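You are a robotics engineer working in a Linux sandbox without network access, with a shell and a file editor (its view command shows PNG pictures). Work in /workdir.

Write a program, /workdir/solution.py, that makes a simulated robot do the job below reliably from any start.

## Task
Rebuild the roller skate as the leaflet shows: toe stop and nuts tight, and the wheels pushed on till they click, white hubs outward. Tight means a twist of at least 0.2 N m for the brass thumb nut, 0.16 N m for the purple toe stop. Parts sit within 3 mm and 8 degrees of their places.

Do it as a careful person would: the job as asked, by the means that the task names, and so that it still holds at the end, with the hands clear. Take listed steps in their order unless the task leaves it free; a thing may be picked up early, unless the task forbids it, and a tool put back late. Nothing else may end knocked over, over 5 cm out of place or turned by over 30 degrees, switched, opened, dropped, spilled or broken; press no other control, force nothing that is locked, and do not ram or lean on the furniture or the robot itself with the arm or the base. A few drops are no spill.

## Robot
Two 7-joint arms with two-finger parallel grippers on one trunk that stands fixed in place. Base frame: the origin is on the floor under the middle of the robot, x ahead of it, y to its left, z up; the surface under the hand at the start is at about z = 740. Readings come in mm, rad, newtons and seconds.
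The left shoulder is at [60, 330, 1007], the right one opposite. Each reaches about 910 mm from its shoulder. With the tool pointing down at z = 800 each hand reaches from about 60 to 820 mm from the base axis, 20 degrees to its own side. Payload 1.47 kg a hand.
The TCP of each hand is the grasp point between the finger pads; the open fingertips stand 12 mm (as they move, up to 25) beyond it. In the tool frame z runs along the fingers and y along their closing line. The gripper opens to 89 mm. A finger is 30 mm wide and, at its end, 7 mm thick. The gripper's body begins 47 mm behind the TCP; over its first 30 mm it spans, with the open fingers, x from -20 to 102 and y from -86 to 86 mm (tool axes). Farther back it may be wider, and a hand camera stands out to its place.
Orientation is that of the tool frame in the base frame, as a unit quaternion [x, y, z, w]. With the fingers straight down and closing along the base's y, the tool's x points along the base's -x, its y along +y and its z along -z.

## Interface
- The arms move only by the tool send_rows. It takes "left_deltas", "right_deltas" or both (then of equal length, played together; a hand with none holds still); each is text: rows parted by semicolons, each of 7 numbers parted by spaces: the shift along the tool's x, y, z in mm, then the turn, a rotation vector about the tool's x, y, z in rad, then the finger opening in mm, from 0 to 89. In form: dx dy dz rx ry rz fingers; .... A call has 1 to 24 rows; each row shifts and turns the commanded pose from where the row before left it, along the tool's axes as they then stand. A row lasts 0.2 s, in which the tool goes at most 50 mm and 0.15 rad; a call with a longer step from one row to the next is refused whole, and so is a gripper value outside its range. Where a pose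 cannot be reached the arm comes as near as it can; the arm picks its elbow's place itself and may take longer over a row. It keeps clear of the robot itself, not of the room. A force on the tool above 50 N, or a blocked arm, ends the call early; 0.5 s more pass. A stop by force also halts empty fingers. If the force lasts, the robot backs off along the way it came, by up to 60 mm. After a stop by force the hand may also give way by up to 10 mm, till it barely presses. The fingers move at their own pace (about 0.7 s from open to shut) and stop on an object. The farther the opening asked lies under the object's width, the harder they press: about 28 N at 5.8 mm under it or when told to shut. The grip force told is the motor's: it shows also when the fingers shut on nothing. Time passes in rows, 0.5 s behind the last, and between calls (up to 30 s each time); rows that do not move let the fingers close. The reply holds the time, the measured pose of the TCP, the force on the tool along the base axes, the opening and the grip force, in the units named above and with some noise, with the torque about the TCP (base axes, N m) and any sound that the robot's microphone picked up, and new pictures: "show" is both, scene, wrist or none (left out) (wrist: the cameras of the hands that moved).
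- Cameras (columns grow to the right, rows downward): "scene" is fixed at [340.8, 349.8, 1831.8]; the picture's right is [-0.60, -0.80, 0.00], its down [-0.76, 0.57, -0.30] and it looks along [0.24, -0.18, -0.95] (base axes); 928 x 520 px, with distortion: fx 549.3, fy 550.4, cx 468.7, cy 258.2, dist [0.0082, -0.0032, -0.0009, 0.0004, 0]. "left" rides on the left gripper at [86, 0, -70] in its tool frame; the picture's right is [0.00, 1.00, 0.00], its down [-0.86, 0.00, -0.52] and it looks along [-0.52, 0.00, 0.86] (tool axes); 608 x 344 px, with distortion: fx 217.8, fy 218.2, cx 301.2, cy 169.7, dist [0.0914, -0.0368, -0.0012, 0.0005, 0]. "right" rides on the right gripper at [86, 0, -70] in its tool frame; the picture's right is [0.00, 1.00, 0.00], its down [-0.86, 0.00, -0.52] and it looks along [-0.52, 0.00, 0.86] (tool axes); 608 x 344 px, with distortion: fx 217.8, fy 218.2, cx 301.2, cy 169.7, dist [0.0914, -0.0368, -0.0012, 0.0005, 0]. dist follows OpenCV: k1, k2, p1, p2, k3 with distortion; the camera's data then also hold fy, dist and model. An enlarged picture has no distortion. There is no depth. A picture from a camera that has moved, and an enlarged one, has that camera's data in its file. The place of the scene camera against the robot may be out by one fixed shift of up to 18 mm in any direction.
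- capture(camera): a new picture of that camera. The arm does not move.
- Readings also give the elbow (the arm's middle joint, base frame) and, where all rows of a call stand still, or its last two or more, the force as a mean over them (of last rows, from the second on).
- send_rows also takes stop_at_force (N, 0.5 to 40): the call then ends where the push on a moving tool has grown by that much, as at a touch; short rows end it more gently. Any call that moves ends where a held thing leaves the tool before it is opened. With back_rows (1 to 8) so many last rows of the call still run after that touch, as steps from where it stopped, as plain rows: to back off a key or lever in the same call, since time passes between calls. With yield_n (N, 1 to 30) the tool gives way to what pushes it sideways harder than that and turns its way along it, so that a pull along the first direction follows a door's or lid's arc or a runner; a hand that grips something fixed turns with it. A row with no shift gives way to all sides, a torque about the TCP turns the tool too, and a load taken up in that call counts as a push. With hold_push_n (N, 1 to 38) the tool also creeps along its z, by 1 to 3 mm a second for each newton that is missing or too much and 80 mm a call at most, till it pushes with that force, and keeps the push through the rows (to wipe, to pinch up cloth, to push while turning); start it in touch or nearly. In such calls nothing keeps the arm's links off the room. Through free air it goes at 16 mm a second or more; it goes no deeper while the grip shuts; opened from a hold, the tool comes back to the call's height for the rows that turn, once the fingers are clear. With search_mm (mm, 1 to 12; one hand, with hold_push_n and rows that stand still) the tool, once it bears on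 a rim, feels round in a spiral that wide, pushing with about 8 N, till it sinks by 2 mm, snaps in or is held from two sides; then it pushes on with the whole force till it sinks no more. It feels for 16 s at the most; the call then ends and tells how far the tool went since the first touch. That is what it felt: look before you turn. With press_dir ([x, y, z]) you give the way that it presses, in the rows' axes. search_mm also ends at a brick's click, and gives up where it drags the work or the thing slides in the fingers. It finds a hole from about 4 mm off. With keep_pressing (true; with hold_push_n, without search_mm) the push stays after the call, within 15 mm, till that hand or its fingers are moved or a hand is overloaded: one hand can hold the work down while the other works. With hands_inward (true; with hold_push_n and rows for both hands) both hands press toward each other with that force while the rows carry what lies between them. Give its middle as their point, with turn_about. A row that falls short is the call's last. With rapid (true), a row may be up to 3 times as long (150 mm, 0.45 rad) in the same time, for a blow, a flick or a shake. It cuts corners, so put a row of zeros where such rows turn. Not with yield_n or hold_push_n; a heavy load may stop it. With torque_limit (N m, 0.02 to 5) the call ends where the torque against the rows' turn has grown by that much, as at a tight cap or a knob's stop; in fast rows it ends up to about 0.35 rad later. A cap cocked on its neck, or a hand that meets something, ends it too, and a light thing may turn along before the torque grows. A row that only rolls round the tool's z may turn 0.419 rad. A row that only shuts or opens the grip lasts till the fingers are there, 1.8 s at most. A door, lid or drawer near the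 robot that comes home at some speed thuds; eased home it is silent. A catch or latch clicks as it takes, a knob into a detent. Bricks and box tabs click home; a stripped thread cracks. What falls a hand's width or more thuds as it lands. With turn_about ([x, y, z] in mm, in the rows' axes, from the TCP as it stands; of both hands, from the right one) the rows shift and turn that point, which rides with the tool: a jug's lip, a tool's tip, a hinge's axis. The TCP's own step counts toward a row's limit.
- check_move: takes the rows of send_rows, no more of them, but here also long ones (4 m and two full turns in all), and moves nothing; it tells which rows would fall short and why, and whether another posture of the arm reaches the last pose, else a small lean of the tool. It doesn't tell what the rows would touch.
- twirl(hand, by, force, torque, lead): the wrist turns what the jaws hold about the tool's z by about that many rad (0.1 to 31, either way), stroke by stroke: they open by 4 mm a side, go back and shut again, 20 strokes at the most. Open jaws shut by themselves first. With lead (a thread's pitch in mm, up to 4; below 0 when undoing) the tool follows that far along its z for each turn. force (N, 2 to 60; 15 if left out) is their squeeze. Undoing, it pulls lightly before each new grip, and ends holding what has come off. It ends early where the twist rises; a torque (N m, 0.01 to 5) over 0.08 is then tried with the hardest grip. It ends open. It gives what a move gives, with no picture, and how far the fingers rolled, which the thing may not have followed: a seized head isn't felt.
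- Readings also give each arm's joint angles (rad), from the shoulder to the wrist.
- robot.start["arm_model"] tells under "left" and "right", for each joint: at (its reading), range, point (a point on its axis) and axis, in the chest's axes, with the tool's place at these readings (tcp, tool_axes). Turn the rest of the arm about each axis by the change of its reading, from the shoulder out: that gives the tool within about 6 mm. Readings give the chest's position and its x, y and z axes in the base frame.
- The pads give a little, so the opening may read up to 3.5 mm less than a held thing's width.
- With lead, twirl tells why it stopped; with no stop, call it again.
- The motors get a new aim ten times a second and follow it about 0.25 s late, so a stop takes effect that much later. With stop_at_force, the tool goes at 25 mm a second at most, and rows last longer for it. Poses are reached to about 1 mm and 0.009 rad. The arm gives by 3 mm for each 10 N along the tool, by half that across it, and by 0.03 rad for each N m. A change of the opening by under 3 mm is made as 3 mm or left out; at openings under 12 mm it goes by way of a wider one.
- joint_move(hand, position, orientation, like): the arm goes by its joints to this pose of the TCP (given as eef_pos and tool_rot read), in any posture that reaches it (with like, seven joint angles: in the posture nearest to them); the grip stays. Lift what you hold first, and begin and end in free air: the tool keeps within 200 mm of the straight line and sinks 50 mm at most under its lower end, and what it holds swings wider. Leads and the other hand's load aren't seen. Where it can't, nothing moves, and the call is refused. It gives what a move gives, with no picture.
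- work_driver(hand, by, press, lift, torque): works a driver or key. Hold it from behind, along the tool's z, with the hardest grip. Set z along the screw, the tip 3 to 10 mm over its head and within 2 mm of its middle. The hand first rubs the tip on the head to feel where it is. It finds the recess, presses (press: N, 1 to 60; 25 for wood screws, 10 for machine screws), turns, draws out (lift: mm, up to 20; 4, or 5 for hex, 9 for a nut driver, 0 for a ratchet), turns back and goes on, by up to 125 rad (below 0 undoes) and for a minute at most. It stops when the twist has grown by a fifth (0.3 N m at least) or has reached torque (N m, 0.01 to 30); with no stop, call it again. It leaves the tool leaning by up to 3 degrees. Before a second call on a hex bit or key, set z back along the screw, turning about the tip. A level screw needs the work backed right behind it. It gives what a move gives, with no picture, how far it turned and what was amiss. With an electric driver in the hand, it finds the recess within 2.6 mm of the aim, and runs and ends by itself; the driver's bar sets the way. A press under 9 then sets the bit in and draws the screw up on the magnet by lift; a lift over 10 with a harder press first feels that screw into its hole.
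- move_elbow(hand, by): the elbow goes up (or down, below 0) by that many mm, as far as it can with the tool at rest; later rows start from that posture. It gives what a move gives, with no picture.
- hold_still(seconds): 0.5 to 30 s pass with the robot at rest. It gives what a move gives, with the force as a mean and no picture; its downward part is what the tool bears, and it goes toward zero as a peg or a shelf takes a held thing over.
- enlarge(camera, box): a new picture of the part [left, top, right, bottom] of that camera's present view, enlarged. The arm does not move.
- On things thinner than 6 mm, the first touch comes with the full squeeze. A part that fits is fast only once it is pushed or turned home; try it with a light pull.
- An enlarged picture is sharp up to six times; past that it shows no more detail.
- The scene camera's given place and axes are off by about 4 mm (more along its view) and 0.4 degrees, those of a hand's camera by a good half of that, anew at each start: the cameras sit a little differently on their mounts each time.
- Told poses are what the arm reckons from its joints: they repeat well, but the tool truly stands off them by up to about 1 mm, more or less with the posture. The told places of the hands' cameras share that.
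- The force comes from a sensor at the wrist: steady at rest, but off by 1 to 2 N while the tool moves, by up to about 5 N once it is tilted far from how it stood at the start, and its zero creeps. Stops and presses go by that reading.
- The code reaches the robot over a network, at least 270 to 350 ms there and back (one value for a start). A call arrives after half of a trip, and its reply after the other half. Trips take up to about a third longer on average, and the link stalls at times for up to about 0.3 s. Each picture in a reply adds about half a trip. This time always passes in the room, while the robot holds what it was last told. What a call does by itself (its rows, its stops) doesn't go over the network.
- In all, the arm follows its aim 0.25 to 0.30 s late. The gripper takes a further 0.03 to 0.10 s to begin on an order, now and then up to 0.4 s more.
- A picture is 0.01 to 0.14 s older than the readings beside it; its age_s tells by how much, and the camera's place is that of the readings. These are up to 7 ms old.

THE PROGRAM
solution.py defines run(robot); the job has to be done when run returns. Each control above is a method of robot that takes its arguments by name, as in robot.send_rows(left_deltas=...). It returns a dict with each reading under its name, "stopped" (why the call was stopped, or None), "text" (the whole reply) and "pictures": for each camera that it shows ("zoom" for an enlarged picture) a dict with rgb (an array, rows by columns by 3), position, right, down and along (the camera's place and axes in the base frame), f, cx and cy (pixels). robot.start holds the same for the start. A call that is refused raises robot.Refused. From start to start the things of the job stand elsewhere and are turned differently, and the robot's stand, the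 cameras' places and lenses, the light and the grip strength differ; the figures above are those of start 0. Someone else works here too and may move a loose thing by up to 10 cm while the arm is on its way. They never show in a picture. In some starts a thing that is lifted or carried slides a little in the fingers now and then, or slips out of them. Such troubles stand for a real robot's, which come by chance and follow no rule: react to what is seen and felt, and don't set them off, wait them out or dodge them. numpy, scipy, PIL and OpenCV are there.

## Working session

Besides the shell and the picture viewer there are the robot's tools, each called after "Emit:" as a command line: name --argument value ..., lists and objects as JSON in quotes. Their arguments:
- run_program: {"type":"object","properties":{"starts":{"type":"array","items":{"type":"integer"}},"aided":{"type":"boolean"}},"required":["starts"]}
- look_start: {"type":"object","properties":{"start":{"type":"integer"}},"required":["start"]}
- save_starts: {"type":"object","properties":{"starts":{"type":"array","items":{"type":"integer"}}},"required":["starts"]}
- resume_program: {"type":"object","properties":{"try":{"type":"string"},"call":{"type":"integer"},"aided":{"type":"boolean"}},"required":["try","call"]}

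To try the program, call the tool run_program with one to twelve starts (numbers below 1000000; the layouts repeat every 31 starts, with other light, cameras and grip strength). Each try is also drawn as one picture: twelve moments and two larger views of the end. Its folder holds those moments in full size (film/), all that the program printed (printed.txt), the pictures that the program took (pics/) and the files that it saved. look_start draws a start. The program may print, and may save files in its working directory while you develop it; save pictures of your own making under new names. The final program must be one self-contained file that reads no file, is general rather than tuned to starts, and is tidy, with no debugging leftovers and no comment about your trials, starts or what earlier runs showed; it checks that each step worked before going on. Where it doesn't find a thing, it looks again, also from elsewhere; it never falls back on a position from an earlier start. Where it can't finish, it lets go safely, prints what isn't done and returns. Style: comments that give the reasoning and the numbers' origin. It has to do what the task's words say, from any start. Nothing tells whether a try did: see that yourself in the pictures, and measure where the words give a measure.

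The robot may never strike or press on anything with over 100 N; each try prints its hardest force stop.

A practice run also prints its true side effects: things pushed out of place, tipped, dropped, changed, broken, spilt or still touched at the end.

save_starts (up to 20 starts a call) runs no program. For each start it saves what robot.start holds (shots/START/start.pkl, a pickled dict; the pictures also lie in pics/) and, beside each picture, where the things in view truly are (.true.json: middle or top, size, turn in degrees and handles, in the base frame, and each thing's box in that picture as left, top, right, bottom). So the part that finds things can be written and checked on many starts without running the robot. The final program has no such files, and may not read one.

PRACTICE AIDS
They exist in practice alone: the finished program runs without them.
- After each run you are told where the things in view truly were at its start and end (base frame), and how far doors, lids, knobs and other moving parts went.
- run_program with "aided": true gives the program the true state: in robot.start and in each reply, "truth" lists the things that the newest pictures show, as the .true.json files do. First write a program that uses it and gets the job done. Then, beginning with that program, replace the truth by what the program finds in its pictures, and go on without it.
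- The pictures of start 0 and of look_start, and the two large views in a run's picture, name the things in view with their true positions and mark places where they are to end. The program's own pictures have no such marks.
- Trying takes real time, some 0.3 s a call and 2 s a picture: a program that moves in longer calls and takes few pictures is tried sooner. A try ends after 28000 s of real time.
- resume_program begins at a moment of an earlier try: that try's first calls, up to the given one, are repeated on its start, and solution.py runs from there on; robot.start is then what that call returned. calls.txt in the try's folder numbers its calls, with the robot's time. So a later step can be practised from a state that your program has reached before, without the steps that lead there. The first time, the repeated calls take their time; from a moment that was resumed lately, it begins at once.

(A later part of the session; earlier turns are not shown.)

```bash
cd /workdir/dev; cat arm.py plan.py
```

```text
# ---------------------------------------------------------------- the arms

OUT_OF_REACH = 'out of reach'  # the reply's words for a row that fell short


class Trouble(Exception):
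    """A step that did not work out, but may be tried again."""


class Defeat(Exception):
    """What ends the job."""


class Chain:
    """An arm's joints as robot.start gives them. It works on whole stacks of postures at once."""

    def __init__(self, start, name):
        model = start['arm_model'][name]
        chest = pose(start['chest position'], np.transpose(start['chest axes']))
        self.rest = np.array(model['at'])
        self.low, self.high = np.transpose(model['range'])
        self.points = apply(chest, model['point'])
        self.axes = unit(np.array(model['axis']) @ chest[:3, :3].T)
        self.tool = chest @ pose(model['tcp'], spin(rotvec_of(np.transpose(model['tool_axes']))))
        self.shoulder = self.points[0]
        self.length = np.linalg.norm(self.points[[3, 4]] - self.points[[1, 3]], axis=1).sum()

    def forward(self, q):
        """The tool's poses, and each joint's point and axis."""
        T, points, axes = np.tile(np.eye(4), (len(q), 1, 1)), [], []
        for point, axis, angles in zip(self.points, self.axes, (q - self.rest).T):
            points.append(T[:, :3, :3] @ point + T[:, :3, 3])
            axes.append(T[:, :3, :3] @ axis)
            link = np.tile(np.eye(4), (len(q), 1, 1))
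            link[:, :3, :3] = Rotation.from_rotvec(angles[:, None] * axis).as_matrix()
            link[:, :3, 3] = point - link[:, :3, :3] @ point
            T = T @ link
        return T @ self.tool, np.stack(points, 1), np.stack(axes, 1)

    def solve(self, targets):
        """Elbow-up postures for these tool poses, and by how many mm each misses."""
        out = targets[:, :3, 3] - 200 * targets[:, :3, 2] - self.shoulder
        q = np.tile([0, 0.2, 0, 1.6, 0, 1.0, 0], (len(targets), 1))
        q[:, 0] = np.arctan2(out[:, 1], out[:, 0]) * np.sign(self.axes[0, 2])
        T, _, axes = self.forward(q)
        between = T[:, :3, :3].transpose(0, 2, 1) @ targets[:, :3, :3]
        roll = np.arctan2(between[:, 1, 0] - between[:, 0, 1], between[:, 0, 0] + between[:, 1, 1])
        q[:, 6] = roll * np.sign(axes[0, 6] @ T[0, :3, 2])
        for pull in np.r_[np.full(22, 0.15), np.zeros(8)]:
            T, points, axes = self.forward(q)
            error = np.c_[(targets[:, :3, 3] - T[:, :3, 3]) / 300,
                          rotvec_of(targets[:, :3, :3] @ T[:, :3, :3].transpose(0, 2, 1))]
            Jt = np.concatenate([np.cross(axes, T[:, None, :3, 3] - points) / 300, axes], 2)
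            J = Jt.transpose(0, 2, 1)
            untwist = -pull * q * (0, 0, 1, 0, 1, 0, 0)  # the spare freedom keeps upper arm and forearm untwisted
            rest = error[..., None] - J @ untwist[..., None]
            step = untwist + (Jt @ np.linalg.solve(J @ Jt + 2e-3 * np.eye(6), rest))[..., 0]
            step *= np.minimum(1, 0.4 / np.maximum(np.abs(step).max(1, keepdims=True), 1e-9))
            q = np.clip(q + step, self.low, self.high)
        return q, 300 * np.linalg.norm(error, axis=1)


class Arm:
    """One arm with its gripper and camera. T is the measured pose of the tool, `aim` the commanded one."""

    def __init__(self, robot, name):
        self.robot, self.name = robot, name
        self.chain = Chain(robot.start, name)
        self.clicks = 0
        self.read(robot.start)
        self.aim, self.opening = self.T, OPEN
        self.lens = robot.start['pictures'][name]
        self.mount = self.told_mount = inverse(self.T) @ camera_of(self.lens)

    def read(self, reply):
        own = {key[len(self.name) + 1:]: value for key, value in reply.items() if key.startswith(self.name)}
        self.T = pose(own['eef_pos'], Rotation.from_quat(own['tool_rot']).as_matrix())
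        self.joints, self.gap = np.array(own['joint angles']), own['finger_gap']
        self.force, self.torque = np.array(own['wrist_force']), np.array(own['torque'])
        self.stopped = reply['stopped'] or (OUT_OF_REACH if OUT_OF_REACH in reply['text'] else None)
        self.clicks += any(text.startswith('heard') and ('snap' in text or 'click' in text)
                           for text in reply['text'].splitlines())
        trace(self, reply)  #D

    def send(self, rows, **options):
        text = '; '.join(' '.join(f'{n:.4f}' for n in (*row, self.opening)) for row in rows)
        self.read(self.robot.send_rows(**{f'{self.name}_deltas': text}, **options))

    def move(self, *poses, step=40.0, turn=0.13, rest=True, **options):
        """Commands the tool through these poses in straight lines; returns why it stopped early, if it did."""
        rows, aim = [], self.aim
        for begin, end in zip((aim,) + poses, poses):
            shift, rotvec = end[:3, 3] - begin[:3, 3], rotvec_of(end[:3, :3] @ begin[:3, :3].T)
            n = max(1, math.ceil(max(np.linalg.norm(shift) / step, np.linalg.norm(rotvec) / turn)))
            for k in range(1, n + 1):
                row = inverse(aim) @ pose(begin[:3, 3] + shift * k / n, spin(rotvec * k / n) @ begin[:3, :3])
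                # The robot rounds rows to 0.1 mm; rounding here lets the next row make up for it.
                rows.append(np.r_[row[:3, 3].round(1), rotvec_of(row[:3, :3]).round(4)])
                aim = aim @ pose(rows[-1][:3], spin(rows[-1][3:]))
        if rest and (np.linalg.norm(rows[-1][:3]) > 12 or np.linalg.norm(rows[-1][3:]) > 0.15):
            rows += [np.zeros(6)] * 2  # after a fast row the arm needs 0.9 s to come to rest
        for k in range(0, len(rows), 24):
            self.send(rows[k:k + 24], **options)
            if self.stopped:
                break
        self.aim = self.T if self.stopped else aim
        return self.stopped

    def press(self, direction, rows, **options):
        """Goes along `direction`, at 3 mm a row, till it pushes with 6 N; eases off and returns where it got."""
        free = self.force
        self.send([np.zeros(6)] * rows, hold_push_n=6, press_dir=(direction @ self.T[:3, :3]).tolist(), **options)
        reached = self.T
        self.ease(free)
        return reached

    def ease(self, free):
        """Gives way till the force reads as it did in free air, so that the hand won't spring when it lets go."""
        for _ in range(5):
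            self.aim, load = self.T, self.force - free
            if np.linalg.norm(load) < 2.5:
                return
            self.move(shifted(self.aim, 0.4 * load), rest=False)
        self.aim = self.T

    def swing(self, T):
        """Goes by the joints, which also untwists the arm."""
        like = self.chain.solve(T[None])[0][0]
        try:
            self.read(self.robot.joint_move(hand=self.name, position=T[:3, 3].tolist(), like=like.tolist(),
                                            orientation=Rotation.from_matrix(T[:3, :3]).as_quat().tolist()))
            self.aim = self.T if self.stopped else T
        except self.robot.Refused as refusal:
            print('REFUSED', refusal)  #D
            self.move(T)  # both ends are high up, so the straight way is free too

    def fingers(self, opening):
        self.opening = opening
        self.send([np.zeros(6)])

    def view_from(self, T, picture=None):
        """The hand's camera with the tool at T; without a picture it serves to tell what would be seen."""
        return View(picture or self.lens, T @ self.mount, [s.moved(T) for s in finger_solids(self.gap, 0.8)])

    def look(self, points=None):
        """A new picture of the hand's camera, enlarged so as just to hold these points if any are given."""
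        if points is None:
            picture = self.robot.capture(camera=self.name)['pictures'][self.name]
        else:
            picture = enlarged(self.robot, self.name, self.view_from(self.T), points)
        self.T = camera_of(picture) @ inverse(self.told_mount)  # the arm creeps by up to 1 mm after a move
        return self.view_from(self.T, picture)

    def find_camera(self):
        """The camera sits a few mm off its told place; its own fingertips, which are known, show by how much."""
        self.fingers(44)
        shape, tip = pads_shape(self.gap), fingertip(self.gap)
        view = self.look(apply(self.T, [(x, y, tip + z) for x in (-19, 19) for y in (-35, 35) for z in (-20, 5)]))
        view.screens, along = [], view.axes[2]
        starts = [search(shape, shifted(self.T, depth * along), view, 7, across=along)[0][1] for depth in range(-6, 7, 3)]
        score, T = best_fit(shape, starts, [view], (3, 3, 3, FIXED, FIXED, FIXED), pull=10)
        print('calib', self.name, round(score, 2), (self.T[:3, 3] - T[:3, 3]) @ self.T[:3, :3]); save_fit('pads', view, [(shape, T)])  #D
        if score > 0.35:
            self.mount = inverse(T) @ self.T @ self.mount
        return score > 0.35


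def enlarged(robot, camera, view, points):
    uv = view.project(points)
    low, high = uv.min(0), uv.max(0)
    half = view.size / 2 * np.clip(((high - low) / view.size).max(), 1 / 6, 1)  # sharp up to six times
    middle = np.clip((low + high) / 2, half, view.size - half)
    corners = np.r_[middle - half, middle + half]
    return robot.enlarge(camera=camera, box=[int(n) for n in corners])['pictures']['zoom']


def around(point, radius):
    """The corners of an octahedron: enough to frame a ball in a picture."""
    return point + radius * np.r_[np.eye(3), -np.eye(3)]


# ---------------------------------------------------------------- grips and places

Grip = collections.namedtuple('Grip', 'cost T width')  # T is the tool's pose in the part's frame


def tilted(azimuth, tilt):
    """Fingers down, then leaning by `tilt` toward the camera's side, which lies along `azimuth`."""
    return spin(azimuth * Z) @ np.diag([1.0, -1, -1]) @ spin(tilt * Y)


def pinch(cost, R, width, at=(0, 0, 0), past=0.0):
    """A grip with the fingertips some mm `past` the point `at`."""
    return Grip(cost, pose(at + (past - fingertip(width)) * R[:, 2], R), width)


def rim_grips(kind, low):
    """Across a part that lies flat, with the fingers' lowest corner `low` mm over its underside.

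    Leaning gives the reach that the far kingpin needs; at about 40 degrees the camera looks straight down.
    """
    return [pinch(((tilt - 38) / 25) ** 2, R, kind.width, (tilt / 7.5 - 6, 0, low - kind.height / 2) + 15 * R[:, 0])
            for tilt in range(0, 51, 10) for R in [tilted(0, rad(tilt))]]


def tread_grips():
    """Across the tread from the white side, so that the push runs through the middle of the pads."""
    return [pinch(((tilt - 55) / 40) ** 2, tilted(0, -rad(tilt)), WHEEL.width, past=16.5) for tilt in (45, 55, 65, 77, 90)]


def axle_grips(leans, rolls, past, out=31.5, width=TRUCK.width):
    """On either end of the truck's tube, where the fingers pass its block and ring. Shallow ones cost more."""
    return [pinch(((lean - 10) / 30) ** 2 + min((roll / 35) ** 2, 2) + 12 / past - 0.75,
                  spin(rad(roll) * Y) @ tilted(-end * math.pi / 2, rad(lean)), width,
                  AXLE + end * (out + min(abs(lean), 20) * past / 72) * Y, past)
            for end, lean, roll in itertools.product((-1, 1), leans, rolls)]


def all_round_grips(width, azimuth=0.0, past=0.0):
    """Across a ring or cylinder from every side, a little past its axis."""
    return [pinch(3.0, R, width, past=max(past, 5 * abs(R[0, 2])))
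            for tilt in range(-180, 180, 10) for R in [tilted(azimuth, rad(tilt))]]


def face_grips(kind):
    """On the flat faces of a round part that lies on its side."""
    return [pinch(5.0, np.c_[side * Y, -side * Z, -X], kind.height, past=3) for side in (-1, 1)]


# A washer stands free on its peg and overhangs its seat, so the fingers may reach below it. The others
# lie on the board and come to lie on something wider. The toe stop's cone ends 11.5 mm up.
GRIPS = {WASHER: rim_grips(WASHER, -2.5), ORANGE: rim_grips(ORANGE, 2.7), BLUE: rim_grips(BLUE, 2.7),
         NUT: rim_grips(NUT, 2.7), TOE_STOP: rim_grips(TOE_STOP, 12), WHEEL: tread_grips(),
         TRUCK: axle_grips(range(-10, 31, 10), range(-40, 41, 10), 16)}
# For parts that have been moved or dropped: more grips that can fit them, and some that can only shift them.
ROLLS, LEANS = range(-180, 180, 10), range(-30, 46, 15)
MORE_GRIPS = {kind: grips + all_round_grips(kind.width) for kind, grips in GRIPS.items()}
MORE_GRIPS[WASHER] += rim_grips(WASHER, 1.2)
MORE_GRIPS[TRUCK] = axle_grips([0], ROLLS, 3) + axle_grips(LEANS, ROLLS, 8) + axle_grips(LEANS, ROLLS, 14)
ODD_GRIPS = {kind: face_grips(kind) for kind in GRIPS}
ODD_GRIPS[TRUCK] = [grip for past in (3, 8) for grip in axle_grips((0, 15), ROLLS, past, 50, 7.6)]
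ODD_GRIPS[TRUCK] += [grip for azimuth in (-20, 0, 20, 160, 180, 200) for grip in all_round_grips(29.2, rad(azimuth), 4)]
TURN_STEP = rad(10)
TURNS = [pose(R=spin(k * TURN_STEP * Z)) for k in range(36)]
OVER = pose(R=spin(math.pi * X))
# The twist (N m) is the task's; pitch and length are measured.
Thread = collections.namedtuple('Thread', 'twist pitch length')
THREADS = {NUT: Thread(0.2, 1.5, 8.7), TOE_STOP: Thread(0.16, 1.8, 7.3)}
SPREAD = 20.0   # how much wider than a part the fingers come at it
LET_GO = 11.0   # and how much wider they leave it, where there is less room


def drawn_back(kind, T):
    """The shift that frees open fingers at T, if one of them may lie under the part; else they just rise."""
    return -20 * T[:3, 2] * (kind is TRUCK or abs(T[2, 1]) > 0.3)


def turns_of(kind):
    """The turns about its own axis that leave a part as it was."""
    return TURNS[:1] if kind is TRUCK else TURNS


def ups_within_reach(grip):
    """Directions in a part's frame that can point up while this grip holds it over a top, the most upright first."""
    ups = [spin(rad(angle) * Y)[:, 2] for angle in sorted(range(-165, 181, 15), key=abs)]
    return [up for up in ups if grip.T[:3, 2] @ up < -0.6] or ups


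def awkwardness(up):
    """The cost of letting a part go with this direction up; from 30 degrees or less it still settles upright."""
    return (math.acos(min(up[2], 1)) / rad(15)) ** 2


class Part:
    """T is None while the part is in a hand or missing; it is then looked for from `near` outward."""

    def __init__(self, kind, T):
        self.kind, self.T, self.near, self.home, self.slot = kind, T, T[:3, 3], T, None

    def solids(self):
        return self.kind.shape.placed(self.T)


class Slot:
    """A part's place on its `host` (the skate, or the truck in another slot), and the pin it slides onto.

    T is the seated part's pose on the host; it comes in along its own z and meets the pin `entry` mm before.
    """

    def __init__(self, name, kind, T, entry, host=None):
        self.name, self.kind, self.T, self.entry, self.host = f'{name} {kind.name}'.strip(), kind, T, entry, host
        self.part, self.fitter, self.fast = None, None, False  # fast: felt to be tight, or heard to click
        radius, flat = {TOE_STOP: (4.0, 3.0), WHEEL: (3.8, 3.0)}.get(kind, (4.87, 4.0))
        end = entry - kind.height / 2
        self.pin = Shape([post(radius, end - 11, end - 1.3), post(flat, end - 2, end, drawn=False)], [(0, 0, end, flat)])
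        self.pin_end = np.array([0, 0, end])


def leaflet():
    """The slots in the leaflet's order. Within a step the far one comes first, while the way to it is free."""
    slots = [Slot('', TOE_STOP, pose((STUD_X, 0, BOSS_TOP + TOE_STOP.height / 2)), STUD_TOP - BOSS_TOP)]
    z = SEAT_TOP
    for layer, kind in (('lower ', WASHER), ('', ORANGE), ('', TRUCK), ('', BLUE), ('upper ', WASHER), ('', NUT)):
        for end, yaw in (('rear', 0), ('front', math.pi)):  # both pivots point away from the skate's middle
            slots.append(Slot(layer + end, kind, pose((KINGPIN_X[end], 0, z + kind.height / 2), spin(yaw * Z)),
                              KINGPIN_TOP - z))
        z += kind.height
    for truck in [s for s in slots if s.kind is TRUCK]:
        for side in (1, -1):
            T = pose((AXLE_X, side * (WHEEL_SEAT + WHEEL.height / 2), AXLE_Z), frame(side * Y))
            hand = 'left' if side * truck.T[1, 1] > 0 else 'right'
            slots.append(Slot(f'{truck.name.split()[0]} {hand}', WHEEL, T, AXLE_END - WHEEL_SEAT, truck))
    return slots


@functools.cache
def hand_points(narrow, wide):
    """Points on the hand with its fingers at two openings, and the room that each of them needs.

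    Errors are about 1 mm at the fingertips and grow toward the wrist, whose outline is known less well.
    """
    points = np.concatenate([skin(finger_solids(narrow)[::4], 7), skin(finger_solids(wide)[::4], 7),
                             skin(finger_solids(wide), 16), skin(HAND_BODY, 24)])
    return points, 1 + 0.06 * np.maximum(fingertip(wide) - 15 - points[:, 2], 0)


class Planner:
    """Rates tool poses for one arm among the given solids: the lower the better, inf if impossible."""

    def __init__(self, arm, solids, outward):
        self.arm, self.solids, self.outward = arm, solids, outward
        reach = np.array([np.abs(s.T[:3, :3]) @ s.half for s in solids])
        middles = np.array([s.T[:3, 3] for s in solids])
        self.lows, self.highs = middles - reach, middles + reach

    def strain(self, poses):
        """The cost of reaching each pose, and the elbow's and the wrist's place there."""
        chain = self.arm.chain
        q, miss = chain.solve(poses)
        joints = chain.forward(q)[1]
        spare = chain.length - np.linalg.norm(joints[:, 4] - chain.shoulder, axis=1)
        room = np.minimum(q - chain.low, chain.high - q).min(1)
        # The robot stalls when less than about 10 mm of stretch are left, and may flip a wrist that is straight.
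        cost = (30 / np.maximum(spare, 1)) ** 2 + (0.25 / np.maximum(room, 0.01)) ** 2
        cost += 0.04 / (q[:, 5] ** 2 + 0.03) + 0.2 * (q[:, [2, 4]] ** 2).sum(1)
        return np.where((miss < 1) & (spare > 15) & (room > 0.12), cost, np.inf), joints[:, 3:5]

    def crowding(self, T, limbs, hand, way):
        """The cost of how near the hand comes to things at T, and on the way there (a list of shifts)."""
        local, needs = hand
        points = apply(T, local)
        # What stands behind the kit (the leaflet, leaning back) is not measured: keep out of there if possible.
        beyond = ((points - T[:3, 3]) @ (self.outward - 0.4 * Z)).max()
        radii, needs = np.r_[np.zeros(len(local)), np.full(5, 65)], np.r_[needs, np.full(5, 12)]
        points, ample = np.r_[points, np.linspace(*limbs, 5)], (radii + 4 * needs)[:, None]
        room = 4.0  # in units of the need; more than this counts as ample
        for shift in way:
            # Only points that come near a solid's bounding box are worth measuring.
            lows, highs = points + shift - ample, points + shift + ample
            for k in np.flatnonzero(((self.lows < highs.max(0)) & (self.highs > lows.min(0))).all(1)):
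                near = np.flatnonzero(lows[:, 2] < self.highs[k, 2])
                near = near[((lows[near] < self.highs[k]) & (highs[near] > self.lows[k])).all(1)]
                if len(near):
                    room = min(room, ((self.solids[k].distance(points[near] + shift) - radii[near]) / needs[near]).min())
                if room <= 1:
                    return np.inf
        return 3 / room ** 2 + max(0, beyond - 35) / 25

    def room_for(self, points):
        """How far these points are from the nearest solid, if that is under 10 mm."""
        near = ((self.lows < points.max(0) + 10) & (self.highs > points.min(0) - 10)).all(1)
        return min((self.solids[k].distance(points).min() for k in np.flatnonzero(near)), default=10.0)

    def table(self, stands, grips):
        """The tool's poses for each grip on the part in each of its `stands`, with their strains and limbs."""
        poses = np.array(stands)[None] @ np.array([grip.T for grip in grips])[:, None]
        costs, limbs = np.full(poses.shape[:2], np.inf), np.zeros(poses.shape[:2] + (2, 3))
        down = poses[..., 2, 2] < 0.1  # no hand can come from below
        if down.any():
            costs[down], limbs[down] = self.strain(poses[down])
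        return zip(grips, poses, costs, limbs)

    def best(self, kind, stands, grips, spread, way, extra=0.0):
        """For each grip the cheapest stand, as (cost, its index). `way` must be free, and its end in reach."""
        ends, found = self.table([shifted(T, way[-1]) for T in stands], grips), []
        for (grip, poses, costs, limbs), (_, _, end_costs, _) in zip(self.table(stands, grips), ends):
            best, hand, costs = (np.inf, 0), hand_points(grip.width + 6, grip.width + spread), costs + 0.3 * end_costs + extra
            for k in costs.argsort():
                if costs[k] + 0.8 >= best[0]:  # crowding adds 0.2 at the least, and seldom under 0.8
                    break
                back = drawn_back(kind, poses[k])
                shifts = [np.zeros(3)] * bool(back.any()) + [back + shift for shift in way]
                best = min(best, (costs[k] + self.crowding(poses[k], limbs[k], hand, shifts), k))
            found.append(best)
        return found

    def widest(self, stands, grips, way):
        """For each grip the longest free arc round a thread, as (cost, its first stand's index, its angle)."""
        found = []
        for grip, poses, costs, limbs in self.table(stands, grips):
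            hand, middle, ends = hand_points(grip.width + 6, grip.width + LET_GO), costs.argmin(), []
            for direction in (1, -1):
                n = -1
                while n < 10:  # 100 degrees either way: the last joint then stays well inside its range
                    k = (middle + direction * (n + 1)) % len(poses)
                    if costs[k] > 1.2 or self.crowding(poses[k], limbs[k], hand, way) > 3:
                        break
                    n += 1
                ends.append(n)
            arc, within = sum(ends) * TURN_STEP, (middle + np.arange(-ends[1], ends[0] + 1)) % len(poses)
            found.append((6 / arc + 4 * costs[within].mean(), within[-1], arc) if arc > 0.8 else (np.inf, 0, 0.0))
        return found
```

```bash
cd /workdir/dev; sed -n 1,340p job.py
```

```text
# ---------------------------------------------------------------- the bench

class Bench:
    """What stands where on the table, and how the arms get about over it."""

    def __init__(self, robot):
        self.robot = robot
        self.arms = [Arm(robot, 'left'), Arm(robot, 'right')]
        self.busy = None        # the arm that is over the work
        self.skate = None       # its pose
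        self.boards = []        # their poses
        self.fixtures = [box((-2000, 2000), (-2000, 2000), (0, TABLE_Z))]
        self.parts = []

    def over_pins(self):
        return self.skate[2, 3] + KINGPIN_TOP

    def top_under(self, point):
        on_board = any(s.distance(np.r_[point[:2], TABLE_Z + 1]) < 0 for s in self.fixtures)
        return TABLE_Z + BOARD_THICKNESS * on_board

    def assembly(self):
        """The solids of the skate and of the parts on it."""
        return SKATE.placed(self.skate) + [s for part in self.parts if part.slot for s in part.solids()]

    def high(self):
        """A height of the TCP from which a joint move, which may sink 50 mm, clears the kingpins."""
        return self.over_pins() + 85

    def rise(self, arm):
        """Straight up, and at the end a little inward, for reach."""
        inward = unit((arm.chain.shoulder - arm.aim[:3, 3]) * (1, 1, 0))
        for slanted in (45, 400):  # slanted all the way if the arm is stretched already
            up = self.high() - arm.aim[2, 3]
            straight = shifted(arm.aim, max(up - slanted, 0) * Z)
            if up < 3 or not arm.move(straight, shifted(straight, min(up, slanted) * (Z + 0.6 * inward)), rest=False):
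                return

    def park(self, arm, aside=45):
        """Out of the other arm's way: as high as at the start, and some degrees to its own side of the skate."""
        azimuth = bearing(self.skate[:3, 3] - arm.chain.shoulder) + math.copysign(rad(aside), arm.chain.shoulder[1])
        at = arm.chain.shoulder + 420 * spin(azimuth * Z)[:, 0]
        arm.swing(pose((at[0], at[1], TABLE_Z + 370), tilted(azimuth, 0.5)))

    def use(self, arm):
        """Lifts the arm that worked last, and parks it if it is the other one's turn."""
        if self.busy:
            self.rise(self.busy)
            if self.busy is not arm:
                self.park(self.busy)
        self.busy = arm

    def overlook(self, point):
        """Brings the nearer hand's camera high above the point, leaning so as to look past the fingers."""
        arm = min(self.arms, key=lambda a: np.linalg.norm(point - a.chain.shoulder))
        self.use(arm)
        way = (point - arm.chain.shoulder) * (1, 1, 0)
        R = tilted(bearing(way), 0.45)
        at = arm.chain.shoulder + unit(way) * min(np.linalg.norm(way), 700) - R @ arm.mount[:3, 3]
        arm.swing(pose((at[0], at[1], self.high()), R))
        if arm.opening < OPEN:
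            arm.fingers(OPEN)
        return arm

    # ------------------------------------------------------------ finding the kit

    def survey(self):
        """Finds boards and toe stop roughly by their colours, then measures everything from close above."""
        views = [View(picture) for picture in self.robot.start['pictures'].values()]
        spots = [spot for view in views for spot in spot_boards(view)]
        for aside in (45, 25, 60):  # the arms hide things, so all three cameras look again with the arms elsewhere
            self.skate = self.between(spots)
            for arm in self.arms:
                self.park(arm, aside)
            views += [View(self.robot.capture(camera=name)['pictures'][name]) for name in ('scene', 'left', 'right')]
            spots += [spot for view in views[-3:] for spot in spot_boards(view)]
            if {side for _, _, side in spots} == {-1, 1}:
                break
        for arm in self.arms:
            arm.find_camera()
        self.skate = self.between(spots)
        self.find_skate()
        for side in (1, -1):
            self.find_board([T for _, T, s in sorted(spots, key=lambda spot: -spot[0]) if s == side], side)
        purple = [p for view in views for p in blobs(view, 'purple', TABLE_Z + 20, 600, 2500)]
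        toe_stop = Part(TOE_STOP, pose(min(purple, key=lambda p: np.linalg.norm(p - self.skate[:3, 3]),
                                           default=self.skate[:3, 3])))
        self.parts.append(toe_stop)
        self.hunt(toe_stop)

    def between(self, spots):
        """Where to look for the skate first: between the boards, or else a board's length beside the one."""
        best = {side: T for _, T, side in sorted(spots, key=lambda spot: spot[0])}
        points = [apply(T, (0, -300 * side * (len(best) == 1), 0)) for side, T in best.items()]
        points = points or [arm.T[:3, 3] + 300 * X for arm in self.arms]
        return pose(np.r_[np.mean(points, 0)[:2], TABLE_Z + PLATE_HEIGHT])

    def find_skate(self):
        likeliest = self.skate[:3, 3]
        across = np.cross(Z, unit(likeliest * (1, 1, 0)))
        for aside in (0, 120, -120, 240, -240):
            point = likeliest + aside * across
            arm = self.overlook(point)
            guesses = [pose(point, spin(yaw * Z)) for yaw in np.radians(np.arange(0, 360, 4))]
            _, T = recognise(SKATE, guesses, [arm.look()], 140, (4, 4, 3, 0.002, 0.002, 0.05))
            views = [arm.look(around(apply(T, (x, 0, 25)), 75)) for x in (-65, 55)]
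            score, T = best_fit(SKATE, [shifted(T, h * Z) for h in (-3, 0, 3)], views, (3, 3, 3, 0.002, 0.002, 0.02))
            print('skate', round(score, 2), T[:3, 3], deg(T)); [save_fit('skate', v, [(SKATE, T)], f'{score:.2f}') for v in views]  #D
            if score > 0.45:
                self.skate = T
                return
        raise Defeat('the skate is not to be seen')

    def find_board(self, spots, side):
        """Fits a board with all that is on it; a part that is not where it should be shows when it is taken."""
        parts, board = board_layout(side)
        whole = Shape(board.solids + [s for kind, T in parts for s in kind.shape.placed(T)])
        for spot in spots[:4]:
            # From beyond the wheels the camera sees their hubs as well.
            arm = self.overlook(apply(spot, (-55, side * 60, 0)))
            view = arm.look(apply(spot, [(x, side * y, 0) for x in (-175, 65) for y in (-170, 180)]))
            guesses = [turned(spot, yaw * Z, spot[:3, 3]) for yaw in np.radians(np.arange(-10, 11, 1.5))]
            score, T = recognise(whole, guesses, [view], 40, (4, 4, 0.3, FIXED, FIXED, 0.03))
            print('board', side, round(score, 2), T[:3, 3], deg(T)); save_fit('board', view, [(whole, T)], f'{score:.2f}')  #D
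            if score > 0.35:
                self.boards.append(T)
                self.fixtures += board.placed(T)
                self.parts += [Part(kind, white_side_out(view, T @ P) if kind is WHEEL else T @ P) for kind, P in parts]
                return
        raise Defeat('a board of parts is not to be seen')

    def hunt(self, part, on_pin=()):
        """Finds a loose part however it lies: on the table, on the skate, or in one of the poses `on_pin`."""
        part.T, level = None, TABLE_Z + BOARD_THICKNESS + 5
        # These looks overlap, and see behind the skate for each other.
        points = [np.r_[apply(self.skate, (x, y, 0))[:2], level] for x in (-170, 20, 210) for y in range(-640, 641, 183)]
        points += [np.r_[part.near[:2], level], self.skate[:3, 3]]
        score, T = 0.0, None
        for point in sorted(points, key=lambda p: np.linalg.norm((p - part.near) * (1, 1, 0.3))):
            for found in self.sightings(part.kind, point, on_pin):
                score, T = max((score, T), found, key=first)
                if score > 0.5:  # other things imitate a part up to about 0.4
                    part.T, part.near = T, T[:3, 3]
                    return
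        if score < 0.35:
            raise Defeat(f'a {part.kind.name} is not to be found')
        part.T, part.near = T, T[:3, 3]

    def sightings(self, kind, point, on_pin):
        """What may be a stray part of this kind round the point, as (support, pose), the likeliest first."""
        arm, on_skate = self.overlook(point), point[2] > TABLE_Z + 50
        wide, stand = arm.look(around(point, 150)), arm.aim
        known = [s for part in self.parts if part.T is not None and not part.slot for s in part.solids()]
        strange = strangeness(wide, kind, point, self.boards, known + ([] if on_skate else self.assembly()))
        like = [part.T[:3, 3] for part in self.parts if part.kind is kind and part.T is not None]
        if on_skate:  # steel on steel has no tint of its own, so all of the plate is searched
            places = [(list(on_pin), 8)] + [(kind.lies(apply(self.skate, (x, 0, -2))), 50) for x in (-80, 0, 80)]
        else:
            places = [(kind.lies(np.r_[spot[:2], self.top_under(spot)]), 10 + kind.radius / 2)
                      for spot in suspects(wide, strange, kind, point)]
        print('  wide', kind.name, point, [(p[0][0][:3, 3].round()).tolist() for p in places if p[0]]); save_fit('wide ' + kind.name, wide, [])  #D

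        def stray(T):
            uv = wide.project(apply(T, 0.85 * kind.skin + 0.15 * kind.middle))
            columns, rows = uv[wide.inside(uv)].astype(int).T
            return strange[rows, columns].sum() > 0.2 * len(uv) and all(np.linalg.norm(T[:3, 3] - p) > 12 for p in like)
        for lies, reach in (place for place in places if place[0]):
            view = arm.look(around(apply(lies[0], kind.middle), kind.radius + reach + 8))
            _, T = recognise(kind.shape, lies, [view], reach, LEANING, 3, stray)
            if T is None:
                continue
            score, T = recognise(kind.shape, [T] + kind.tumbles(T), [view], 10, LEANING)
            print('  stray', round(score, 2), T[:3, 3], T[2, :3]); save_fit('stray ' + kind.name, view, [(kind.shape, T)], f'{score:.2f}')  #D
            if score > 0.33:
                score, T = self.measure(kind, T, view, lies)
                yield score * stray(T), T
                arm.move(stand)

    def measure(self, kind, T, view, lies):
        """A second look from 150 mm aside gives a part's height, and tells whether it is level like one of the `lies`."""
        arm, middle, screens = self.busy, apply(T, kind.middle), self.assembly()
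        over, inward = np.r_[middle[:2], view.eye[2]], unit((arm.chain.shoulder - middle) * (1, 1, 0))

        def merit(way):
            """Best along a level hole, to see a wheel's hub; rather inward; and with nothing in between."""
            other = arm.view_from(shifted(arm.aim, over + 150 * way - view.eye))
            hidden = np.any([s.hides(other.eye, apply(T, kind.skin)) for s in screens + other.screens], 0).mean()
            return abs(way @ T[:3, 2]) + 0.5 * way @ inward - 4 * hidden + min(np.linalg.norm(other.eye - view.eye) / 50, 3)
        arm.move(shifted(arm.aim, over + 150 * max((turn[:3, 0] for turn in TURNS), key=merit) - view.eye))
        views = [view, arm.look(around(middle, kind.radius + 20))]
        along = (middle - view.eye) / (middle[2] - view.eye[2])
        _, T = best_fit(kind.shape, [shifted(T, h * along) for h in range(-15, 36, 5)], views, LEANING, pull=12)
        leaning = recognise(kind.shape, [T] + kind.tumbles(T), views, 8, LEANING)
        middle = apply(leaning[1], kind.middle)
        level = (3, 3, 3) + (0.1 if kind is TRUCK else 0.005,) * 2 + (0.1,)
        score, T = recognise(kind.shape, [shifted(L, middle - apply(L, kind.middle)) for L in lies], views, 8, level)
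        air = apply(T, kind.skin)[:, 2].min() - self.top_under(middle)
        print('  two looks', round(score, 2), T[:3, 3], T[2, :3], 'air', round(air, 1), 'leaning', round(leaning[0], 2), leaning[1][:3, 3], leaning[1][2, :3])  #D
        if leaning[0] > score + 0.05:
            score, T = leaning
        elif abs(air) < 3:  # it rests on a top, whose height is known better
            T = shifted(T, -air * along)
        [save_fit('stray2 ' + kind.name, v, [(kind.shape, T)], f'{score:.2f}') for v in views]  #D
        if kind is WHEEL:
            return score, white_side_out(max(views, key=lambda v: abs(unit(v.eye - middle) @ T[:3, 2])), T)
        return score, T if kind.two_sided or T[2, 2] >= 0 else T @ OVER


# ---------------------------------------------------------------- the job

Plan = collections.namedtuple('Plan', 'cost arm grip pick place arc')


class Job(Bench):
    def __init__(self, robot):
        super().__init__(robot)
        self.slots = leaflet()
        self.held, self.grip = None, None  # the part in the busy hand, and its grip as last measured
        self.failed = []        # the plans that went wrong for the present slot

    # ------------------------------------------------------------ planning

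    def seat(self, slot):
        """The pose of a part that sits in the slot."""
        if slot.host is None:
            return self.skate @ slot.T
        return (slot.host.part.T if slot.host.part else self.seat(slot.host)) @ slot.T

    def planner(self, arm, up_to=None, without=None):
        """A planner among all that is known; the slots `up_to` this one count as filled."""
        solids = self.fixtures + SKATE.placed(self.skate)
        solids += [s for part in self.parts if part.T is not None and part is not without for s in part.solids()]
        for slot in self.slots[:self.slots.index(up_to) + 1] if up_to else ():
            solids += [] if slot.part else slot.kind.shape.placed(self.seat(slot))
        return Planner(arm, solids, self.skate[:3, 0])

    def picks(self, arm, part, grips):
        """For each grip, the cost of taking the part so and the part's pose that goes with it."""
        sides = [part.T] if part.kind.two_sided or part.T[2, 2] > 0.8 else [part.T, part.T @ OVER]
        stands = [side @ turn for side in sides for turn in turns_of(part.kind)]
        way = [h * Z for h in np.linspace(0, self.over_pins() + 50 - part.T[2, 3], 7)]
        return [(grip.cost + cost + 2 * sum(plan.arm is arm and plan.grip is grip for plan in self.failed), stands[k])
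                for grip, (cost, k) in zip(grips, self.planner(arm).best(part.kind, stands, grips, SPREAD, way))]

    def places(self, arm, slot, grips):
        """For each grip, the cost of fitting the part so, its turn in the slot, and the arc of a screwing stroke."""
        kind, seat, planner, turns = slot.kind, self.seat(slot), self.planner(arm, slot), turns_of(slot.kind)
        if kind in THREADS:
            up = THREADS[kind].length * Z
            found = planner.widest([shifted(seat @ turn, up) for turn in turns], grips, [-up])
            return [(cost, turns[k], arc) for cost, k, arc in found]
        way = [h * seat[:3, 2] for h in np.linspace(0, slot.entry + 15, 3)]
        if kind is WHEEL:
            way += [way[-1] + h * Z for h in (30, 65)]
        return [(cost, turns[k], 0.0) for cost, k in planner.best(kind, [seat @ turn for turn in turns], grips, LET_GO, way)]

    def choose(self, slot, grips):
        """The part for this slot and its plan, such that the like parts still suit the like slots."""
        parts = [p for p in self.parts if p.kind is slot.kind and not p.slot]
        slots = [s for s in self.slots if s.kind is slot.kind and not s.part]
        picks = {arm: [self.picks(arm, part, grips) for part in parts] for arm in self.arms}
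        places = {arm: [self.places(arm, s, grips) for s in slots] for arm in self.arms}
        plans = [[min((Plan(pick[0] + place[0], arm, grip, pick[1], *place[1:]) for arm in self.arms
                       for grip, pick, place in zip(grips, picks[arm][i], places[arm][j])),
                      key=first) for j in range(len(slots))] for i in range(len(parts))]
        costs = np.minimum([[plan.cost for plan in row] for row in plans], 1e3)
        costs[:, 0] *= 1.01  # between equals the present slot gets the easier part
        i = linear_sum_assignment(costs.T)[1][0]
        return parts[i], plans[i][0]

    def rest(self, arm, part, grip, slot):
        """Where to lay down a part held so, as (cost, its pose): as upright as can be, near the arm that fits it."""
        kind, planner = part.kind, self.planner(arm, without=part)
        slot.fitter = slot.fitter or min(self.arms, key=lambda a: min(map(first, self.places(a, slot, GRIPS[kind]))))
        spots = [apply(board, (-48, y, 0)) for board in self.boards for y in (-70, 70)]  # a free strip
        spots.append(apply(self.skate, (-200, 0, TABLE_Z - self.skate[2, 3])))  # where both arms reach
        rests = [(awkwardness(up) + drop / 3 + 2 * (np.linalg.norm(spot - slot.fitter.chain.shoulder) / 550) ** 4,
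                  kind.lying(up, spot + drop * Z, yaw)) for up in ups_within_reach(grip)[:4] for spot in spots
                 for drop in (2, 9) for yaw in np.radians(np.arange(0, 360, 30))]
        rests = [(cost, T) for cost, T in rests if planner.room_for(apply(T, kind.skin)) > 1]
        if not rests:
            return np.inf, None
        costs, stands = zip(*rests)
        cost, k = planner.best(kind, stands, [grip], LET_GO, [h * Z for h in np.linspace(0, 200, 5)], costs)[0]
        return cost, stands[k]

    def meeting(self, giver, taker, kind, held):
        """How the other hand can take over a part that is `held` so, as (cost, its grip, the part's pose then)."""
        solids = finger_solids(held.width) + finger_solids(held.width + LET_GO) + HAND_BODY
        by_giver = Planner(taker, [s.moved(held.T) for s in solids], np.zeros(3))
        hand, limbs = hand_points(kind.width, kind.width + SPREAD), np.full((2, 3), 1e3)
        # It comes onto the part's top, and from well opposite the first hand.
        grips = [grip._replace(T=turn @ grip.T) for grip in MORE_GRIPS[kind] for turn in turns_of(kind)[::9]]
        grips = [(grip.cost + 3 * (1 + facing) + by_giver.crowding(grip.T, limbs, hand, np.outer((0, -30, -70, -130), along)), grip)
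                 for grip in grips for along in [grip.T[:3, 2]] for facing in [along @ held.T[:3, 2]]
                 if along[2] < -0.75 and facing < -0.2]
        across = (taker.chain.shoulder - giver.chain.shoulder) * (1, 1, 0)
        spots = [np.r_[(giver.chain.shoulder + share * across + 520 * X)[:2], self.over_pins() + 170] for share in (0.35, 0.5, 0.65)]
        best = np.inf, None, None
        for own, grip in sorted(grips, key=first)[:4]:
            line_up = frame(held.T[:3, 2] - grip.T[:3, 2]).T  # the line from wrist to wrist lies about across the robot
            poses = np.array([pose(spot, spin(yaw * Z) @ frame(across) @ turn[:3, :3] @ line_up)
                              for spot in spots for yaw in (-0.4, 0, 0.4) for turn in TURNS])
            costs = own + sum(self.planner(arm).strain(poses @ its.T @ pose(-back * Z))[0]
                              for arm, its in ((giver, held), (taker, grip)) for back in (0, 130)) / 2
            best = min(best, (costs.min(), grip, poses[costs.argmin()]), key=first)
        return best

    # ------------------------------------------------------------ taking and carrying

    def take(self, part, plan):
        """Looks at the part from close above, where it may have been moved from just now, and grips it."""
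        arm, kind, width = plan.arm, part.kind, plan.grip.width
        outline, tips = apply(plan.pick, kind.skin), skin(finger_solids(width), 30)

        def way_in(tool, room):
            """From where the fingertips are `room` over the part and over the tallest one, a wheel on a board."""
            back = shifted(tool, drawn_back(kind, tool))
            up = max(TABLE_Z + 68, outline[:, 2].max()) + room - apply(back, tips)[:, 2].min()
            return shifted(back, max(up, 0) * Z), back, tool
        self.use(arm)
        part.T, above = None, way_in(plan.pick @ plan.grip.T, 10)[0]
        arm.swing(shifted(above, max(self.high() - above[2, 3], 0) * Z))
        arm.opening = width + SPREAD
        arm.move(above)
        view = arm.look(np.concatenate([outline + 10 * d for d in (X, -X, Y, -Y)]))
        guesses = [T for _, T in search(kind.shape, plan.pick, view, 12, count=2)]
        yaw = 0.05 if abs(plan.pick[2, 2]) < 0.9 or kind is TRUCK else FIXED
        score, T = best_fit(kind.shape, guesses, [view], (3, 3, 1.5, FIXED, FIXED, yaw))
        print('  pick', kind.name, round(score, 2), T is not None and (T[:3, 3], T[:3, 3] - plan.pick[:3, 3], deg(T @ inverse(plan.pick)))); save_fit('pick ' + kind.name, view, [(kind.shape, T)] if score else [], f'{score:.2f}')  #D
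        self.failed.append(plan)  # should it come to another attempt, that prefers another grip
        if score < 0.35:
            raise Trouble(f'the {kind.name} is not where it was')
        # One picture tells the distance less well than the known height does.
        T = shifted(T, (T[:3, 3] - view.eye) * (plan.pick[2, 3] - T[2, 3]) / (T[2, 3] - view.eye[2]))
        tool = T @ plan.grip.T
        if arm.move(*way_in(tool, 0), stop_at_force=5) and np.linalg.norm(arm.T[:3, 3] - tool[:3, 3]) > 2.5:
            raise Trouble(f'the fingers met something over the {kind.name}')
```

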